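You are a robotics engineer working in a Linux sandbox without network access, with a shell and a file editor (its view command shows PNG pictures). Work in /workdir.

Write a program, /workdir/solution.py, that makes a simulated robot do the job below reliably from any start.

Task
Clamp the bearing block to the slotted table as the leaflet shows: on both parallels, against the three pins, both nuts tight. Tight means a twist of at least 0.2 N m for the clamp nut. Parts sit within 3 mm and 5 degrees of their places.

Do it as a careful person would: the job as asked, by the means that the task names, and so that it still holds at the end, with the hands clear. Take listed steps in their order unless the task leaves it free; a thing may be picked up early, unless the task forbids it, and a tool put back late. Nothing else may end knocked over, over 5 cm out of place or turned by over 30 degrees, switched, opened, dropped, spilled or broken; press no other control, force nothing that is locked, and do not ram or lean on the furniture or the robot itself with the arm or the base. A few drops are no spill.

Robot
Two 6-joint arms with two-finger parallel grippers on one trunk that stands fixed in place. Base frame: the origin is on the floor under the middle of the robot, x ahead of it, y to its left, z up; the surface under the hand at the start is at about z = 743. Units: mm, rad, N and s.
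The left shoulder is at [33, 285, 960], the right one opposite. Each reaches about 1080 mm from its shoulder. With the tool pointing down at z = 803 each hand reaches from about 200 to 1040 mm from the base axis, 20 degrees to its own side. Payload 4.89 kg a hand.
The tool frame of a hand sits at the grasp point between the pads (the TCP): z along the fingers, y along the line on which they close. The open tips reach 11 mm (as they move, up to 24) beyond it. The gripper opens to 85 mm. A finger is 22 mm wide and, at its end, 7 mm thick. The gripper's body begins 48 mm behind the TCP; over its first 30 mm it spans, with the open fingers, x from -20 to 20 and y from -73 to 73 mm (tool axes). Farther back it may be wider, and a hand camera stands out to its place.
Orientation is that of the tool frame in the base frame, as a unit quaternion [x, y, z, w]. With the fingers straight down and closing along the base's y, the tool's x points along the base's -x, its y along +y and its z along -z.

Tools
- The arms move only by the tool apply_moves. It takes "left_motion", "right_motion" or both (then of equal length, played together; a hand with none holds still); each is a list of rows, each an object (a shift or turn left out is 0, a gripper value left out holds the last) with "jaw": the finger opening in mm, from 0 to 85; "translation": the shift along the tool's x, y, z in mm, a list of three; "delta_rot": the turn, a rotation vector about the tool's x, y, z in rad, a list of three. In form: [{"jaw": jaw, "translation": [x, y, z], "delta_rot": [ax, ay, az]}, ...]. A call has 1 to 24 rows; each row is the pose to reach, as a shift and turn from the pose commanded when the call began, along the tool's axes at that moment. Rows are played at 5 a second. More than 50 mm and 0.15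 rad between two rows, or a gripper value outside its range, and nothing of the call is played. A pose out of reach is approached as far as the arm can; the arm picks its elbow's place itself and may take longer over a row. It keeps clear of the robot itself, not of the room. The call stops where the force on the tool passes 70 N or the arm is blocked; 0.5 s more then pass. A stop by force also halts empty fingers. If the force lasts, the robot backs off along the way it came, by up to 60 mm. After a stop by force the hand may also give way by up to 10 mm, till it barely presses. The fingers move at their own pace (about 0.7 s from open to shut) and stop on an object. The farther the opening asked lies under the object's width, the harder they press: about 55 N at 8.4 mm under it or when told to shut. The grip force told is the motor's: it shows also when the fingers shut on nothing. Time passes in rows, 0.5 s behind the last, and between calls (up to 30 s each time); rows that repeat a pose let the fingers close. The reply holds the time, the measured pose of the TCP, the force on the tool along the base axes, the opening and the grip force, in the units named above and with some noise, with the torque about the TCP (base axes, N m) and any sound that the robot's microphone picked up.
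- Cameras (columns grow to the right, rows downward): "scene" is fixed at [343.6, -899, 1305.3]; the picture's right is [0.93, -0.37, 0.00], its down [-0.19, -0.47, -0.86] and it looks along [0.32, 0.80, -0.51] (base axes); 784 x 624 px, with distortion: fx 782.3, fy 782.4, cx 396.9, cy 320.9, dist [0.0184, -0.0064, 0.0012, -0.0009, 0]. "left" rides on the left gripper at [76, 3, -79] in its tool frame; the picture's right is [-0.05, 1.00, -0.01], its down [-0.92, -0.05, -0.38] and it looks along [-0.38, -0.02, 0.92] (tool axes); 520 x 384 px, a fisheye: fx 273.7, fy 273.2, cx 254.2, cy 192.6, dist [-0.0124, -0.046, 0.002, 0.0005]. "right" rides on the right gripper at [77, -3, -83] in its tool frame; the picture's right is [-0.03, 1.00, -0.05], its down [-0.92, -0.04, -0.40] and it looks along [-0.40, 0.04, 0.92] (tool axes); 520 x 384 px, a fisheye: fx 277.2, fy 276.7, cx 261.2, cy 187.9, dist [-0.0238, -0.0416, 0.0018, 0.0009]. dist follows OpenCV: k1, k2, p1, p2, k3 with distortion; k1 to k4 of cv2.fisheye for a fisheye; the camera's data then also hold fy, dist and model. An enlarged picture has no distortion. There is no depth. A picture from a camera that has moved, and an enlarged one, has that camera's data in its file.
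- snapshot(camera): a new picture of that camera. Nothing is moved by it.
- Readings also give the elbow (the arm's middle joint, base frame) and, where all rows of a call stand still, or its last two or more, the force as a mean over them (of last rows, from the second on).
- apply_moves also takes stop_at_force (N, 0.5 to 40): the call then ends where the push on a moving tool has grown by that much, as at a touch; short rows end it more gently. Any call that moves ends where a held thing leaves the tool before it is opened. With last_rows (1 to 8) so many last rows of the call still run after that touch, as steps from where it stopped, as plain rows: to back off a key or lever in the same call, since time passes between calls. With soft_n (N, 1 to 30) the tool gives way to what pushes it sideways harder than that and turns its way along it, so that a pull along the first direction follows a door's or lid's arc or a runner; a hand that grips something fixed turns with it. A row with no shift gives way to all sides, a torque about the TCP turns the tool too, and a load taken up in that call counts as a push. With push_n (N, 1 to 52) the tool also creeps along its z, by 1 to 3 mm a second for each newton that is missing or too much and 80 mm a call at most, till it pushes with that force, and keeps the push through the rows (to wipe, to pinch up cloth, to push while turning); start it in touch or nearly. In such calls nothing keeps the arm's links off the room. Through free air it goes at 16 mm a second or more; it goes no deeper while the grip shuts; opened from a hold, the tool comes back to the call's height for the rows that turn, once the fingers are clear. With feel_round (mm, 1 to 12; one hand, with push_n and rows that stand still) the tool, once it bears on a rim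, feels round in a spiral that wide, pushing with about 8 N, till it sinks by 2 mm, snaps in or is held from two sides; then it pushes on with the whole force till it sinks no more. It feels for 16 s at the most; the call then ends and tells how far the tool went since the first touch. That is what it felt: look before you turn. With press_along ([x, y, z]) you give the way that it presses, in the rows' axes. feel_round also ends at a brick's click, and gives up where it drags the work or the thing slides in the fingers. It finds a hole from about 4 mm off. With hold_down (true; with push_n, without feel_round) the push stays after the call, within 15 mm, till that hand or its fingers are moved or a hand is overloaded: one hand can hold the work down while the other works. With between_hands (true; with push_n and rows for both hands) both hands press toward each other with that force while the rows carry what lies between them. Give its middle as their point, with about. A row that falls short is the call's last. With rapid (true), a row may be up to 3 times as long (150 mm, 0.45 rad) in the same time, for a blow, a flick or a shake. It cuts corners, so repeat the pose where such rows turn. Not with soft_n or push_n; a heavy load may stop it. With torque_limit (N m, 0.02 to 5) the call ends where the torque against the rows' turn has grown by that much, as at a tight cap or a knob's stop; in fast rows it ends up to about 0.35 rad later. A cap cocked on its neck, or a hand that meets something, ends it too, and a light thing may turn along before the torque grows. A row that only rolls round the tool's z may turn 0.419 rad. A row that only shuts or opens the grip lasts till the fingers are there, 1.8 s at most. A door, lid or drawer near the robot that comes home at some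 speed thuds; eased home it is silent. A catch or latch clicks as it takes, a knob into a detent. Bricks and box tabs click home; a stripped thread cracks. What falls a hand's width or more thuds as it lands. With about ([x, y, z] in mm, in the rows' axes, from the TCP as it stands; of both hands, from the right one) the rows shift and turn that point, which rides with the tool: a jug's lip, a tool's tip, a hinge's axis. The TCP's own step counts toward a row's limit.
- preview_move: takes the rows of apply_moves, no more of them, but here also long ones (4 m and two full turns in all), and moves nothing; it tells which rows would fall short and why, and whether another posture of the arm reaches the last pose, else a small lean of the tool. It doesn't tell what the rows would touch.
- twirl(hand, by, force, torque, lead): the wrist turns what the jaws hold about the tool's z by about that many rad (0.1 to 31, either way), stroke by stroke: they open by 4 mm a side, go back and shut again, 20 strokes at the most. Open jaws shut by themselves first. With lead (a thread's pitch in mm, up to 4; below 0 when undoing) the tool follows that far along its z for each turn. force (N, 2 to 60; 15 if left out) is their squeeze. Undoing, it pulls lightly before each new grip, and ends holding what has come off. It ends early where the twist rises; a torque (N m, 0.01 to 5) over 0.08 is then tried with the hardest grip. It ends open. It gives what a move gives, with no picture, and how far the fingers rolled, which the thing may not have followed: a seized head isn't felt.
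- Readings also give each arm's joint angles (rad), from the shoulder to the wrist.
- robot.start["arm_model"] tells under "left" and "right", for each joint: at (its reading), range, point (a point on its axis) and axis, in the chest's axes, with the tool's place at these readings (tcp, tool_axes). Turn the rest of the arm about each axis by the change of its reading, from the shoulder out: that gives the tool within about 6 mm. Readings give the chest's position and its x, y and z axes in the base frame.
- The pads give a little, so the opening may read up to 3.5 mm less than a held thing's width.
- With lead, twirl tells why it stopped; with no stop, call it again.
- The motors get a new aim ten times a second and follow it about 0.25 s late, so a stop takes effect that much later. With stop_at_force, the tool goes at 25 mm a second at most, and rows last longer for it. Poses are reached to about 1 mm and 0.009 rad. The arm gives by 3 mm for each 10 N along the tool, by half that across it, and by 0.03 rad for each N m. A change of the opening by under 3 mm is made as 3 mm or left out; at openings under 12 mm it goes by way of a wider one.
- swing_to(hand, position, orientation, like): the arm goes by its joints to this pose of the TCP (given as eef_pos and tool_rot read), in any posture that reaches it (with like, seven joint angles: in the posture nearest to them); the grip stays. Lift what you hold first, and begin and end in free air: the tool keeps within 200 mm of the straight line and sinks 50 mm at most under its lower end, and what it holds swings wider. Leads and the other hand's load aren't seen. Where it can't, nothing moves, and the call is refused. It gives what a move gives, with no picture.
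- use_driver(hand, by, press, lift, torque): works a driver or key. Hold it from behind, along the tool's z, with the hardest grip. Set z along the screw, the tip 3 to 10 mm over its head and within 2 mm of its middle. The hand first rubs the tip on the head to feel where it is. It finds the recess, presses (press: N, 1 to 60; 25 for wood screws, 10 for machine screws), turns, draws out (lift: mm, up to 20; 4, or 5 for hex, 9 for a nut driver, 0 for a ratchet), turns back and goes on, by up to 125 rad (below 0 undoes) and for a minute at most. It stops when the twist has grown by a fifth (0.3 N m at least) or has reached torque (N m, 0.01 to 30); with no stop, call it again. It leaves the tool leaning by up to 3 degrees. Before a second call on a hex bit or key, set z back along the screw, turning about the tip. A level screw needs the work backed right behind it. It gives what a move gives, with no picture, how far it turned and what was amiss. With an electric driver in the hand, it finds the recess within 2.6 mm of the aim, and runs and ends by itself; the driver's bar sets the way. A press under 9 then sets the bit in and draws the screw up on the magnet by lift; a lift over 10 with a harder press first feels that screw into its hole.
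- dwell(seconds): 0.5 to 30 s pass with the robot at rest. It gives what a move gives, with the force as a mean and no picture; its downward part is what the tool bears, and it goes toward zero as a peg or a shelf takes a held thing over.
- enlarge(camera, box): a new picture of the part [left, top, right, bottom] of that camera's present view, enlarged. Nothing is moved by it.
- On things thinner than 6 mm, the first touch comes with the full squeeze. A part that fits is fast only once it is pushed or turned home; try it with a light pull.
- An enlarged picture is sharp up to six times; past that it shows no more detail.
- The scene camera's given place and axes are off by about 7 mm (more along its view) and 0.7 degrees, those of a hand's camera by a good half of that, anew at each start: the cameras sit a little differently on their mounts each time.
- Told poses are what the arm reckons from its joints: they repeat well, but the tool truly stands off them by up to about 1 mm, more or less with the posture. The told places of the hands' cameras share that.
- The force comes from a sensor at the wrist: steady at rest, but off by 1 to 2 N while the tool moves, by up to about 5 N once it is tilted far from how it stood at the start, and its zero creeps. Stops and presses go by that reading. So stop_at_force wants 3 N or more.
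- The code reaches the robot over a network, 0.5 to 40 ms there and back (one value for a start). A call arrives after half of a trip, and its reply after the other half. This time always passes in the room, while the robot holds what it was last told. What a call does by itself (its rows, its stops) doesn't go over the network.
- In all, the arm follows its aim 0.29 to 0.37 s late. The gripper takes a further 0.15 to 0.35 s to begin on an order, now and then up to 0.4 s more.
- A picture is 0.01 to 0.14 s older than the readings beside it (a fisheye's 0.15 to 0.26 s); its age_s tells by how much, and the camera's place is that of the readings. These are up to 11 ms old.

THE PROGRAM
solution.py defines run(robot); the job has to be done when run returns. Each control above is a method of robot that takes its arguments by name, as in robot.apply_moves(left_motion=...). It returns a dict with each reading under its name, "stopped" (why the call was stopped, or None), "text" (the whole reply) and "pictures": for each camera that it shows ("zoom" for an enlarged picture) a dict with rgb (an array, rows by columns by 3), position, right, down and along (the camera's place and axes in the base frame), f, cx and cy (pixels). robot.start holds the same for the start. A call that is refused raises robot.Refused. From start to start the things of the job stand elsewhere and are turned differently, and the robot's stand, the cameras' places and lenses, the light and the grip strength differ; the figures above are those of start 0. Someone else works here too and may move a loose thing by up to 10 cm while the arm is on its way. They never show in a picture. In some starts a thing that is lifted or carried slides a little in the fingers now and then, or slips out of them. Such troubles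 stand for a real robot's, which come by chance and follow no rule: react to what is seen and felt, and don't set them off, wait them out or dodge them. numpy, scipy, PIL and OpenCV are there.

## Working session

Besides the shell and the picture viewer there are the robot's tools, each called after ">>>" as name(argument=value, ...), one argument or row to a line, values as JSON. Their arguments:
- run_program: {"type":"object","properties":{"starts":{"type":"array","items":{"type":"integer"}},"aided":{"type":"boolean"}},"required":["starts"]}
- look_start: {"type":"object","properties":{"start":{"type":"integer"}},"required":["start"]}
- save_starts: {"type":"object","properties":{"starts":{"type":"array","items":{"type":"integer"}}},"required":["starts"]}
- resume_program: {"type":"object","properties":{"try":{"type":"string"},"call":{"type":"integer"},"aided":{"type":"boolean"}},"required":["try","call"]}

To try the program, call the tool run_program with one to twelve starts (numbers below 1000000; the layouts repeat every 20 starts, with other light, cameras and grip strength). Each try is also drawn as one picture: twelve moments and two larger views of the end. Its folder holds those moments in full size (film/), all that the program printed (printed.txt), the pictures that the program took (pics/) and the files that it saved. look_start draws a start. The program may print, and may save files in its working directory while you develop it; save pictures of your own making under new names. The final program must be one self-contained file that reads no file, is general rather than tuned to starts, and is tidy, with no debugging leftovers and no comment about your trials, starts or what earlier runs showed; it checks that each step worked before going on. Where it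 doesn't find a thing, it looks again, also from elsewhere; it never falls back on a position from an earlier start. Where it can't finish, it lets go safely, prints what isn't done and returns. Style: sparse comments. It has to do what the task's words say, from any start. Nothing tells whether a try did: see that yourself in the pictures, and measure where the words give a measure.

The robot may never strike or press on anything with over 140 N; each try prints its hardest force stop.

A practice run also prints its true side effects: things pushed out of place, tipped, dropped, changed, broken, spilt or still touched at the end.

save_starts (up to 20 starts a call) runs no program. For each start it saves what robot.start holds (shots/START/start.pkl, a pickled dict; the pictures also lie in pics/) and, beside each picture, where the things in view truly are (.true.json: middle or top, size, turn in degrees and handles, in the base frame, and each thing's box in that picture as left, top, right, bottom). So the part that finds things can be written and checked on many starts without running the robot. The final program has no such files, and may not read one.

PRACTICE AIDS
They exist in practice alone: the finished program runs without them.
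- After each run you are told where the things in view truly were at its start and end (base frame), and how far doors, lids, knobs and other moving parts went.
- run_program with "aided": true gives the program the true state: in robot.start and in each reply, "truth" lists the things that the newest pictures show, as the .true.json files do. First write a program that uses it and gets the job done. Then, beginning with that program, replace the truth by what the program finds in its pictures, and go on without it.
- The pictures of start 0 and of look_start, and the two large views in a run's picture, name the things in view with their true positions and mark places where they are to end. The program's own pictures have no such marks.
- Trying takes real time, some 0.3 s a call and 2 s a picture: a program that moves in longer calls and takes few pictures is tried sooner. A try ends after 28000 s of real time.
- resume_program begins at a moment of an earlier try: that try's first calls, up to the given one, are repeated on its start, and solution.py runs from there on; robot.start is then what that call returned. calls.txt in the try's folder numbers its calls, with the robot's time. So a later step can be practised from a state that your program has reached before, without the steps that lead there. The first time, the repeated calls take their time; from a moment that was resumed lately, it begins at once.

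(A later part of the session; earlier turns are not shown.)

```bash
cd /workdir && cat src/h_job.py
```

```text
# ---------------------------------------------------------------- moving about and looking

class Worker:
    def __init__(self, robot):
        self.arms = [Arm(robot, name) for name in ("left", "right")]
        self.arm = self.bench = self.planner = self.held = None
        self.places, self.shelved, self.records = [], [], []

    def use(self, arm):
        """One arm works at a time; the other waits by the trunk."""
        if self.arm and self.arm is not arm:
            self.travel(self.arm.rest)
        self.arm = arm

    def travel(self, target, jaw=None):
        route = self.planner.route(self.arm, target, self.held) if self.planner else []
        self.arm.go(*route, target, jaw=jaw, step=30 if self.held else 45)

    def carried(self):
        return [self.held.at(self.arm.tool @ self.held.T)] if self.held else []

    def viewpoint(self, arm, target, spin, distance, slant=0.0):
        """A pose whose camera looks at the target; it slants less, and leans outward, where the reach demands it."""
        out = unit((target - arm.base) * [1, 1, 0])
        T = attitude((0, 0, 0), heading(out) + spin)
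        T = shifted(T, target - apply(T, arm.mount[:3, 3] + distance * np.array([-0.2, 0, 0.98])))
        for angle in np.arange(0, 0.9, 0.05):
            leant = turned(turned(T, -slant * T[:3, 1], target), angle * np.cross(out, Z), target)
            if arm.reaches(leant, 5) and (not self.planner or self.planner.headroom(arm, leant) > 25):
                return leant
        return None

    def look_from(self, arm, T):
        self.use(arm)
        self.travel(T, jaw=85)
        return arm.look()

    def tour(self, arm, stops):
        poses = [self.viewpoint(arm, *stop) for stop in stops]
        return [self.look_from(arm, T) for T in poses if T is not None]

    def overview(self, arm, table, aside=0.0):
        stops = ((110, 240, 1), (380, 240, 0), (250, 150, -1.2), (420, 50, -0.5), (230, 0, 0.3), (380, -140, 0),
                 (110, -150, 0.6))
        return self.tour(arm, [(apply(table, (-(x + 60 * aside) * arm.side, y, 0)), (spin + aside) * arm.side, 340)
                               for x, y, spin in stops])

    def touch_table(self, arm, table, scale):
        """The told height of the shut fingertips on the table's top."""
        spot = apply(table, np.multiply((-95 * arm.side, -26, TOP), scale))
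        T = shifted(attitude((0, 0, 0), heading(spot - arm.base)), spot + fingertip(0) * Z)
        if not arm.reaches(shifted(T, 120 * Z), 5):
            return []
        self.use(arm)
        arm.go(shifted(T, 120 * Z), shifted(T, 30 * Z), jaw=0)
        felt = arm.feel(shifted(T, -30 * Z), 4)
        height = arm.tool[2, 3] - arm.bias[2] - fingertip(0)
        arm.go(shifted(T, 120 * Z))
        return [(arm, height)] if felt else []

    def find_table(self):
        """The table's pose and scale, and views from all round it."""
        for x, y, spin in ((660, 130, 0), (600, 40, 0.7), (720, 230, -0.7)):
            views = [self.look_from(arm, shifted(attitude((0, 0, 0), spin * arm.side), (x, y * arm.side, 1080)))
                     for arm in self.arms]
            _, table, scale = rough_table(views, 740)
            close = []
            for arm in self.arms[::-1]:
                middle = apply(table, (-25 * arm.side, 0, TOP))
                close += self.tour(arm, [(middle, -2.2, 260), (middle, -1.3, 280), (middle, 0, 260, 0.45),
                                         (middle, 0.5 * arm.side, 230), (middle, 1.3, 280), (middle, 2.2, 260)])
            table, scale, score = calibrate(close, self.arms, table, scale, (16, 12, 9, 6, 4, 3, 2, 1.5, 1))
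            if score > 0.5:
                return table, scale, close
        raise Trouble("the slotted table was not found")

    def survey(self):
        """Finds the table, fits the cameras' seats on it, then finds the leaflet and the parts."""
        for arm in self.arms:
            arm.go(arm.rest, jaw=85)
        table, scale, close = self.find_table()
        wide, touches = [], []
        for arm in self.arms:
            touches += self.touch_table(arm, table, scale)
            wide += self.overview(arm, table)
        if not touches:
            raise Trouble("the table's top was not felt")
        for view in close + wide:
            view.mask_hand()
        near = [view for view in close + wide if norm((view.eye - table[:3, 3])[:2]) < 330]
        table, scale, _ = calibrate(near, self.arms, table, scale, (3, 3, 2, 1.5, 1, 1), touches)
        self.bench = Bench(table, scale, find_leaflet(wide, table).T)
        self.planner = Planner(self.bench, self.arms)
        self.bench.detect(close + wide)
        self.records = [(self.round_table(), self.bench.others())]

    def round_table(self):
        middle = apply(self.bench.table.T, 35 * Z)
        arm = min(self.arms, key=lambda arm: norm(arm.base - middle))
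        return self.tour(arm, [(middle, spin, 235, 0.5) for spin in (-2.4, -1.45, -0.5, 0.5, 1.45, 2.4)])

    def screens(self, thing):
        """What hides a part's edges, or lies so near them that it could be taken for them."""
        near = [other for other in self.bench.around(thing, 6) if other.kind in ("block", "packer", "strap")]
        veil = Veil(lambda points: np.any([other.distance(points) < 5.5 for other in near], axis=0))
        return self.bench.around(thing) + self.carried() + [veil]

    def locate(self, views, thing, slack=2.5, guess=None):
        """A standing part, fitted afresh; its score tells whether it is there."""
        # Of a bolt in the slot only the shank shows, and that faintly.
        shank = thing.kind == "bolt" and thing.T[2, 2] > 0.9 and self.bench.over_table(thing.middle, -22)
        turn = 0 if shank or thing.kind in ROUND and abs(thing.T[2, 2]) > 0.9 else 0.04 * slack
        seen = fitted(views, guess or thing, (slack, slack, 0, 0, 0, turn), (1.6 * slack, slack, 1.5, 1, 0.7),
                      self.screens(thing))
        seen.score *= 1.35 if shank else 1
        return seen

    def verify(self, views, thing):
        """Follows a part on the table that has been pushed, and forgets one that is gone."""
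        plain = np.mean([Match(view, thing.shape, thing.T, 1, self.screens(thing)).share for view in views]) > 0.3
        if not plain and thing.kind != "bolt" or thing.kind == "pin" and thing.place and thing.score > 0.6:
            return
        seen = self.locate(views, thing)
        if plain and seen.score < 0.55:
            guesses = [thing.at(shifted(turned(thing.T, turn * Z, thing.middle), (x, y, 0)))
                       for x in (-9, 0, 9) for y in (-9, 0, 9) for turn in (-0.3, 0, 0.3)]
            best = max((self.locate(views, thing, 5, guess) for guess in guesses), key=lambda seen: seen.score)
            seen = best if best.score > max(0.5, seen.score + 0.15) else seen
        if seen.score > 0.4:
            thing.T, thing.score = seen.T, seen.score
            if plain and thing.place and not thing.place.suits(thing, 2.2 if thing.place.nudges else 2.6, 0.075):
                thing.place = None
        elif plain and not self.bench.burden(thing):
            self.bench.things.remove(thing)

    def find_fallen(self, *where):
        for kind in self.bench.missing():
            thing = Hull(self.bench, *where).find(kind)
            if thing:
                self.bench.things.append(thing)
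                away = norm((self.bench.clutter - thing.middle)[:, :2])
                self.bench.clutter = self.bench.clutter[away > thing.shape.radius + 10]

    def inspect(self):
        """Looks round the table from the same places as before: checks what is on it and finds what fell on it."""
        bench, views = self.bench, self.round_table()
        for thing in sorted(bench.things, key=lambda thing: -thing.middle[2]):
            if bench.over_table(thing.middle):
                self.verify(views, thing)
        for record in self.records[::-1]:
            self.find_fallen(views, bench.table.middle, np.array([230, 150]), *record)
        if not bench.missing() and all(thing.place for thing in bench.things if bench.over_table(thing.middle)):
            self.records[1:] = [(views, bench.others())]

    def search(self, middle, radius=180):
        """Finds anew what lies round a point: on the bench, on the table, or leaning on something."""
        middle = np.r_[middle[:2], self.bench.height]
        self.arm.go(self.planner.aloft(self.arm.aim))
        arm = min(self.arms, key=lambda arm: norm(arm.base - middle) - 100 * (arm is self.arm))
        views = []
        for spin in np.radians(np.arange(-150, 180, 60)):
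            facing = flat(*middle, heading(middle - arm.base) + spin)
            poses = (self.viewpoint(arm, apply(facing, -back * X), spin, distance)
                     for back in (110, 55, 0) for distance in (270, 350))
            T = next((T for T in poses if T is not None), None)
            if T is not None:
                views.append(self.look_from(arm, T))
        self.bench.detect(views, middle, radius)
        if self.bench.over_table(middle, 120 if self.bench.missing() else 30):
            self.inspect()
        self.find_fallen(views, middle, np.array([radius, radius]))


# ---------------------------------------------------------------- taking parts and setting them down

class Handler(Worker):
    """While a part is held, self.held has its pose in the tool's frame."""

    width = None

    def over(self, thing, T, opening, by):
        """The tool's pose T, drawn up along the pads until the fingertips are that far over the part."""
        way = Z - T[2, 1] * T[:3, 1]
        return shifted(T, (thing.points[:, 2].max() - apply(T, fingertip(opening) * Z)[2] + by) * way / way[2])

    def take(self, hop):
        """Grips a part, looking twice on the way down whether it is still there."""
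        arm, thing = hop.arm, hop.thing
        self.use(arm)
        target = self.over(thing, thing.T @ hop.pick, hop.opening, 14)
        self.travel(self.planner.aloft(target), jaw=hop.opening)
        for _ in range(2):
            if arm.feel(target, 7, step=10):
                self.planner.failed.append(thing.T @ hop.pick)
                raise Mislaid(f"the fingers met something on the way to the {thing.kind}", thing)
            view = arm.look()
            seen = self.locate([view], thing)
            if thing.kind == "nut":
                upturned = thing.at(turned(thing.T, np.pi * thing.T[:3, 1], thing.middle))
                if self.locate([view], thing, guess=upturned).score > max(seen.score + 0.1, 0.65):
                    thing.T = upturned.T
                    raise Trouble("the nut lies the other way up")
            if seen.score < {"nut": 0.62, "bolt": 0.4}.get(thing.kind, 0.45):
                raise Mislaid(f"the {thing.kind} is no longer where it was", thing)
            thing.T = seen.T
            target = thing.T @ hop.pick
        if not arm.grip(hop.width):
            self.planner.failed.append(target)
            arm.set_jaw(hop.opening)
            raise Mislaid(f"the fingers missed the {thing.kind}", thing)
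        tips = fingertip(hop.width) * Z
        off = apply(inv(arm.tool) @ target, tips) - tips
        self.held, self.width = thing.at(pose(off * [1, 0, 1]) @ inv(hop.grip)), hop.width
        self.bench.things.remove(thing)
        self.held = self.in_hand(arm.look(), (1.5, 0.5, 0, 0, 0, 0))

    def lift(self, force=30):
        """Tells whether the held part came away."""
        start = self.arm.aim
        stuck = self.arm.feel(shifted(start, 24 * Z), force, step=force / 6)
        if stuck:
            self.arm.feel(start, 6)
        return not stuck

    def in_hand(self, view, sigma, sunk=0.0, tipped=0.0):
        """The held part fitted to a view, from a guess that it has sunk or tipped between the pads."""
        up = view.tool[2, :3]
        pads = view.tool @ pose((fingertip(self.width) - 6) * Z, np.arctan2(-up[0], -up[2]) * Y)
        guess = self.held.at(pads @ pose(sunk * Z, tipped * Y) @ inv(pads) @ view.tool @ self.held.T)
        seen = fitted([view], guess, sigma, (3, 2, 1, 0.7), frame=pads)
        seen.T = inv(view.tool) @ seen.T
        return seen

    def check_hold(self, view):
        """Tells whether the part has clearly slid or tipped in the fingers, and follows it then."""
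        best = steady = self.in_hand(view, (0.1, 0.1, 0, 0, 0, 0))
        for turns, spread, margin in (([0], 0, 0.12), ([-0.4, -0.25, -0.1, 0.1, 0.25, 0.4], 0.1, 0.2)):
            if best.score < self.held.score - margin:
                seen = max((self.in_hand(view, (0.1, 0.1, 2, 0, spread, 0), sunk, turn)
                            for sunk in (1, 4, 8, 12, 16) for turn in turns), key=lambda seen: seen.score)
                best = seen if seen.score > best.score + margin else best
        if best is not steady:
            self.held = best
        return best is not steady

    def holding(self, T, rise=0.0):
        """The tool's pose that has the held part at T, or that far over it."""
        return shifted(T, rise * Z) @ inv(self.held.T)

    def hover(self, T, rise):
        """Brings the held part over T and looks at it there."""
        self.travel(self.holding(T, rise))
        view = self.arm.look()
        if self.check_hold(view):
            obstacles = self.planner.obstacles()
            if self.planner.stance(self.arm, self.held, T, inv(self.held.T), self.width, obstacles)[0] == np.inf:
                raise Trouble(f"the {self.held.kind} has turned in the fingers")
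        return view

    def lower(self, T, rise, force=6):
        """Lowers the held part from that far over T until it bears; returns how far over T that is."""
        if not self.arm.feel(self.holding(T, rise), force, step=5):
            self.arm.feel(self.holding(T, -5), force)
        return (self.arm.tool @ self.held.T - T)[2, 3]

    def let_go(self, T, opening):
        """Leaves the held part standing at about T, and looks how it stands."""
        thing = self.held.at(T)
        self.arm.set_jaw(opening)
        self.held = None
        self.bench.things.append(thing)
        self.arm.go(self.over(thing, self.arm.aim, opening, 25), step=8)
        seen = self.locate([self.arm.look()], thing)
        thing.T, thing.score = seen.T, seen.score
        return thing

    def put_aside(self, T, opening):
        self.hover(T, 25)
        self.lower(T, 6)
        thing = self.let_go(T, opening)
        if thing.score < 0.5:
            raise Mislaid(f"the {thing.kind} did not stay where it was put", thing)
        return thing

    def drag(self, arm, T, way):
        self.use(arm)
        self.travel(self.planner.aloft(T), jaw=0)
        if not arm.feel(shifted(T, 6 * Z), 5, step=5) and arm.feel(shifted(T, -5 * Z), 5):
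            poses = [arm.aim] * 3 + arm.between(arm.aim, shifted(arm.aim, way), 2)
            arm.play(poses, push_n=8, press_along=(-arm.aim[2, :3]).tolist())
            arm.aim = arm.tool


# ---------------------------------------------------------------- fitting each kind of part

ROLL = 2.85
TIGHT = 0.2


class Fitter(Handler):
    def sight(self, T, rise):
        """Looks from over a place on the table: the place as this posture of the arm tells it, and the view."""
        view = self.hover(T, rise)
        marks = [self.bench.table] + [thing for thing in self.bench.things if thing.place and thing.kind == "pin"]
        far = Veil(lambda points: norm(points - T[:3, 3]) > 110)
        D, _ = fit([view], marks, (0.7, 0.7, 0, 0, 0, 0.004), (2, 1.5, 1, 0.7),
                   self.bench.others() + self.carried() + [far], pose(T[:3, 3]))
        return D @ T, view

    def seat(self, T, depth):
        """Lowers the held part into or over its counterpart, feeling round if it lands on the rim."""
        if self.lower(T, depth + 4) > 6:
            self.arm.play([self.arm.aim] * 2, push_n=10, feel_round=4)
            self.arm.aim = self.arm.tool
            if (self.arm.tool @ self.held.T - T)[2, 3] > 6:
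                raise Trouble(f"the {self.held.kind} did not go home")

    def set_down(self, T, place):
        T, _ = self.sight(T, 35)
        if abs(self.lower(T, 5) - 1) > 4.5:
            raise Trouble(f"the {place.kind} does not bear on the table")

    def set_pin(self, T, place):
        depth = (TOP - LEDGE) * self.bench.scale
        self.seat(self.sight(T, depth + 30)[0], depth)

    def set_bolt(self, T, place):
        """Stands the bolt on the ledge at the slot's mouth and slides it in."""
        entry, view = self.sight(shifted(T, place.lead_in), 25)
        bolt = self.held.at(view.tool @ self.held.T)
        self.held.T = inv(view.tool) @ fitted([view], bolt, (0.3, 0.3, 0, 0, 0, 0.04), (2, 1, 0.7), frame=bolt.T).T
        floor = self.lower(entry, 5, 5)
        if abs(floor - 1) > 4.5:
            raise Trouble("the bolt does not stand on the ledge")
        self.arm.feel(self.holding(shifted(entry, -place.lead_in), floor), 16, step=4)

    def set_block(self, T, place):
        """Just over the parallels, pushes the block against the back pins and the side pin; then sets it down."""
        axes = self.bench.table.T[:3, :3]
        T, _ = self.sight(T, 45)
        clear = shifted(T, axes @ (2.5, -2.5, 0))
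        if self.arm.feel(self.holding(clear, 25), 6, step=5) or self.lower(clear, 5) > 6:
            raise Trouble("the block met something on its way down")
        self.arm.go(shifted(self.arm.aim, 2.5 * Z))
        for way in (Y, -X):
            if not self.arm.feel(shifted(self.arm.aim, 8 * axes @ way), 5, step=1):
                raise Trouble("the block did not meet the pins")
        if not self.arm.feel(shifted(self.arm.aim, axes @ (1.5, -1.2, -7)), 8):
            raise Trouble("the block does not bear on the parallels")

    def beside(self, place, kind):
        """The place for that kind of part in the same clamp."""
        return next(other for other in self.places if other.kind == kind and other.side == place.side)

    def aim_at_bolt(self, T, place):
        """Brings the held part over its bolt: its pose when it is down, and how far the bolt stands over that."""
        bolt = self.beside(place, "bolt").thing
        above = bolt.points[:, 2].max() - place.T[2, 3]
        off = apply(inv(place.T), bolt.T[:3, 3]) * [place.kind == "nut", 1, 0]
        return self.sight(shifted(T, place.T[:3, :3] @ off), above + 20)[0], above

    def set_strap(self, T, place):
        self.seat(*self.aim_at_bolt(T, place))

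    def set_nut(self, T, place):
        """Starts the nut with one long stroke, tries it with a light pull, and runs it down."""
        arm = self.arm
        T, above = self.aim_at_bolt(turned(T, (arm.posture(self.holding(T))[1] + ROLL - 0.3) * Z), place)
        self.lower(T, above + 3)
        arm.screw(ROLL - arm.roll, PITCH * self.bench.scale, 0.14, self.carried()[0].middle, torque_limit=0.25)
        started = arm.aim
        if not arm.feel(shifted(started, 5 * Z), 4, step=1):
            raise Trouble("the nut did not catch the thread")
        self.centre_nut(place, started)
        self.run_down(place, (started @ self.held.T - place.T)[2, 3])

    def nut_offset(self, place, tool):
        return (tool @ self.held.T - place.T)[:3, 3] * [1, 1, 0]

    def centre_nut(self, place, tool):
        self.arm.feel(shifted(tool, -self.nut_offset(place, tool)), 15)

    def grip_nut(self, T, roll):
        """Takes a new grip on the nut at T, with the wrist at that roll; returns the twist read at rest."""
        arm = self.arm
        arm.set_jaw(self.width + 8)
        idle, axis = arm.twist, apply(T, (4.5 * self.bench.scale + fingertip(self.width)) * Z)
        arm.play(arm.between(arm.aim, shifted(attitude((0, 0, 0), lean_and_spin(arm.aim)[1] + 0.1), axis)))
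        arm.screw(roll - arm.roll)
        if not arm.grip(self.width):
            raise Dropped("the nut came off the bolt")
        self.held.T = inv(arm.aim) @ T
        return idle

    def shift_nut(self, place):
        """Slackens a nut whose clamp has crept, and slides it to its place with its bolt; then the strap."""
        arm = self.arm
        idle = self.grip_nut(shifted(place.T, self.nut_offset(place, arm.tool)), ROLL)
        arm.screw(-1)
        while arm.roll > 2 - ROLL and arm.twist < idle - 0.08:
            arm.screw(-0.4, step=0.1)
        arm.screw(-1.5)
        self.centre_nut(place, arm.aim)
        if self.beside(place, "strap").nudges:
            nut = self.let_go(place.T, self.width + 16)
            self.nudge_strap(self.beside(place, "strap"))
            self.take(self.hop_in_place(nut))

    def nudge_strap(self, place):
        """Slides a strap back under its slack nut, and a little farther, as the nut will drag it again."""
        place.nudges -= 1
        strap = min((t for t in self.bench.things if t.kind == "strap"), key=lambda t: t.distance(place.model.middle))
        self.verify(self.round_table(), strap)
        strap.place, off = place, apply(inv(place.T), strap.middle)[0]
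        hop = abs(off) > 0.7 and self.planner.hop(strap, [(0, [place.T @ pose(-0.7 * np.sign(off) * X)])], 200)
        if hop:
            move = inv(strap.T @ hop.pick) @ hop.end @ hop.grip
            self.take(hop)
            self.arm.feel(self.arm.aim @ move, 16)
            self.let_go(hop.end, hop.release).place = place

    def hop_in_place(self, nut):
        hop = self.planner.hop(nut, [(0, [nut.T])], 200)
        if not hop:
            raise Trouble("no way to grip the nut on its bolt was found")
        return hop

    def run_down(self, place, height):
        lead, shifts = PITCH * self.bench.scale, 0
        for _ in range(18):
            idle = self.grip_nut(shifted(place.T, max(height, 0) * Z), -ROLL)
            arm, roll = self.arm, self.arm.roll
            snug = arm.screw(ROLL - roll, lead * (height > 0), 0.4 if height > lead else 0.2, torque_limit=0.25)
            height -= lead * (arm.roll - roll) / (2 * np.pi)
            if snug and height > 2.5:
                arm.screw(roll - arm.roll, lead)
            elif snug and shifts < 2 and abs(self.nut_offset(place, arm.tool) @ place.T[:3, 0]) > 1.5:
                self.shift_nut(place)
                shifts += 1
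            elif snug and self.tighten(idle):
                return
        raise Trouble("the nut did not get tight")

    def tighten(self, idle):
        """Turns on in small steps until the twist stays well over what is asked, or the pads can't raise it more."""
        twists = [0.0] * 3
        while self.arm.roll < ROLL and len(twists) < 60:
            self.arm.screw(0.12 if twists[-1] < 2 * TIGHT else 0.04, step=0.04)
            twists.append(self.arm.twist - idle)
            if np.mean(twists[-4:]) > TIGHT * max(1.2, 2.4 - 0.05 * len(twists)):
                return True
        return False

    def mount(self, hop, place):
        """Takes a part to its place and checks how it sits there."""
        kind, engaged = place.kind, place.engages(hop.thing)
        self.take(hop)
        if engaged and kind == "bolt":
            self.arm.feel(self.holding(hop.end), 16, step=4)
        elif self.lift(8 if engaged else 30):
            getattr(self, "set_" + kind, self.set_down)(hop.end, place)
        elif engaged:
            self.shift_nut(place)
            self.run_down(place, 0)
        else:
            raise Trouble(f"the {kind} is stuck")
        thing = self.let_go(shifted(hop.end, (self.carried()[0].T - hop.end)[:3, 3] * [1, 1, 0]), hop.release)
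        if thing.score > 0.35 and not place.suits(thing, 2.2, 0.04):
            # One view can take a shadow for an edge.
            self.verify(self.round_table(), thing)
            if not place.suits(thing, 2.6 if engaged else 2.2, 0.04):
                raise Trouble(f"the {kind} sits off its place")
        thing.place = place
        if thing.score <= 0.35:
            raise Mislaid(f"the {kind} is not seen in its place", thing)
        if kind == "pin":
            thing.T = hop.end


# ---------------------------------------------------------------- the job

class Job(Fitter):
    def loose(self, kind):
        """The loose parts of a kind; if one is missing, the whole bench is looked over again."""
        bench = self.bench
        for aside in (0.6, -0.6):
            if kind in bench.missing():
                bench.detect([view for arm in self.arms for view in self.overview(arm, bench.table.T, aside)])
                for point in sorted(bench.riddles, key=lambda point: norm(point - bench.table.middle))[:3]:
                    if kind in bench.missing():
                        self.search(point)
            if kind in bench.missing():
                self.inspect()
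        found = [thing for thing in bench.things if thing.kind == kind and not thing.place]
        if not found:
            raise Hopeless(f"a {kind} was not found")
        return sorted(found, key=lambda thing: -thing.score)

    def make_way(self, things, places):
        """Puts a part on a free spot: one that can't go straight to its place, or else one that is in the way."""
        fresh = [thing for thing in things if thing not in self.shelved]
        spots = np.array([thing.middle for thing in fresh] or [place.path[0][:3, 3] for place in places])
        others = [thing for thing in self.bench.others(*things, *self.shelved)
                  if thing.kind in STEPS and not thing.place and thing.distance(spots).min() < 110]
        others.sort(key=lambda other: other.distance(spots).min())
        for thing in places[0].blockers() + fresh + others[:2]:
            while self.bench.burden(thing):
                thing = self.bench.burden(thing)[0]
            hop = not any(place.engages(thing) for place in self.places) and self.planner.detour(thing)
            if hop:
                self.take(hop)
                if not self.lift():
                    raise Trouble(f"the {thing.kind} is stuck")
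                thing = self.put_aside(hop.end, hop.release)
                self.shelved += [thing] * any((thing.T @ S)[2, 2] > 0.9 for S in flips(thing))
                return
        stroke = not any(place.engages(things[0]) for place in self.places) and self.planner.stroke(things[0])
        if stroke:
            self.drag(*stroke)
        raise Mislaid(f"no way to grip the {things[0].kind} was found", things[0])

    def fill(self, places):
        """Brings a part to one of the places of a step, and inspects the table when the step is complete."""
        nut = places[0].nudges and self.beside(places[0], "nut").thing
        if nut:
            self.mount(self.hop_in_place(nut), nut.place)
            return self.inspect()
        things, options = self.loose(places[0].kind)[:len(places)], []
        for thing in things:
            for place in [place for place in places if place.engages(thing)] or places:
                if not self.bench.burden(thing) and not set(place.blockers()) - {thing}:
                    far = 0.03 * norm(place.model.middle - thing.middle)
                    limit = min([hop.cost for hop, _ in options] + [190 if thing in self.shelved else 100])
                    hop = self.planner.hop(thing, [(far, place.path)], limit)
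                    options += [(hop, place)] * bool(hop)
        if not options:
            return self.make_way(things, places)
        self.mount(*options[-1])
        return self.inspect() if len(places) == 1 else None

    def recover(self, trouble):
        """Gets the hand empty again, and finds what has gone astray."""
        if isinstance(trouble, Dropped):
            self.held = None
            self.arm.set_jaw(self.width + 6)
            self.search(self.arm.tool[:3, 3])
        elif isinstance(trouble, Mislaid):
            self.search(trouble.thing.middle)
        elif self.held:
            shelf = self.lift(12) and self.planner.shelf(self.arm, self.held, self.width)
            if shelf:
                self.put_aside(*shelf)
            else:
                self.arm.feel(shifted(self.arm.aim, -250 * Z), 5, step=5)
                self.let_go(self.carried()[0].T, self.width + 8)
            self.inspect()

    def open_places(self):
        places = [place for place in self.places if not place.thing]
        return [place for place in places if place.kind == places[0].kind]

    def work(self):
        self.survey()
        self.places = [Place(self.bench, kind, *spot) for kind, spots in STEPS.items() for spot in spots]
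        trouble, most, patience = None, 0, 14
        while patience and (trouble or self.open_places()):
            try:
                self.recover(trouble) if trouble else self.fill(self.open_places())
                trouble = None
            except Trouble as new:
                trouble = new
            done = sum(bool(place.thing) for place in self.places)
            most, patience = (done, 14) if done > most else (most, patience - 1)
        if self.open_places():
            raise Hopeless(trouble or "no part could be brought to its place")

    def withdraw(self):
        """Sets down what is still held and takes the working arm back."""
        with contextlib.suppress(Trouble):
            if self.held:
                self.arm.feel(shifted(self.arm.aim, -250 * Z), 5, step=5)
                self.let_go(self.carried()[0].T, self.width + 8)
        self.held = None
        with contextlib.suppress(Trouble):
            self.use(None)


def run(robot):
    job = Job(robot)
    try:
        job.work()
    except (Trouble, Hopeless) as reason:
        undone = [place.kind for place in job.places if not place.thing] or list(STEPS)
        print(f"Not finished: {reason}. Not in place: {', '.join(undone)}.")
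    finally:
        job.withdraw()
```

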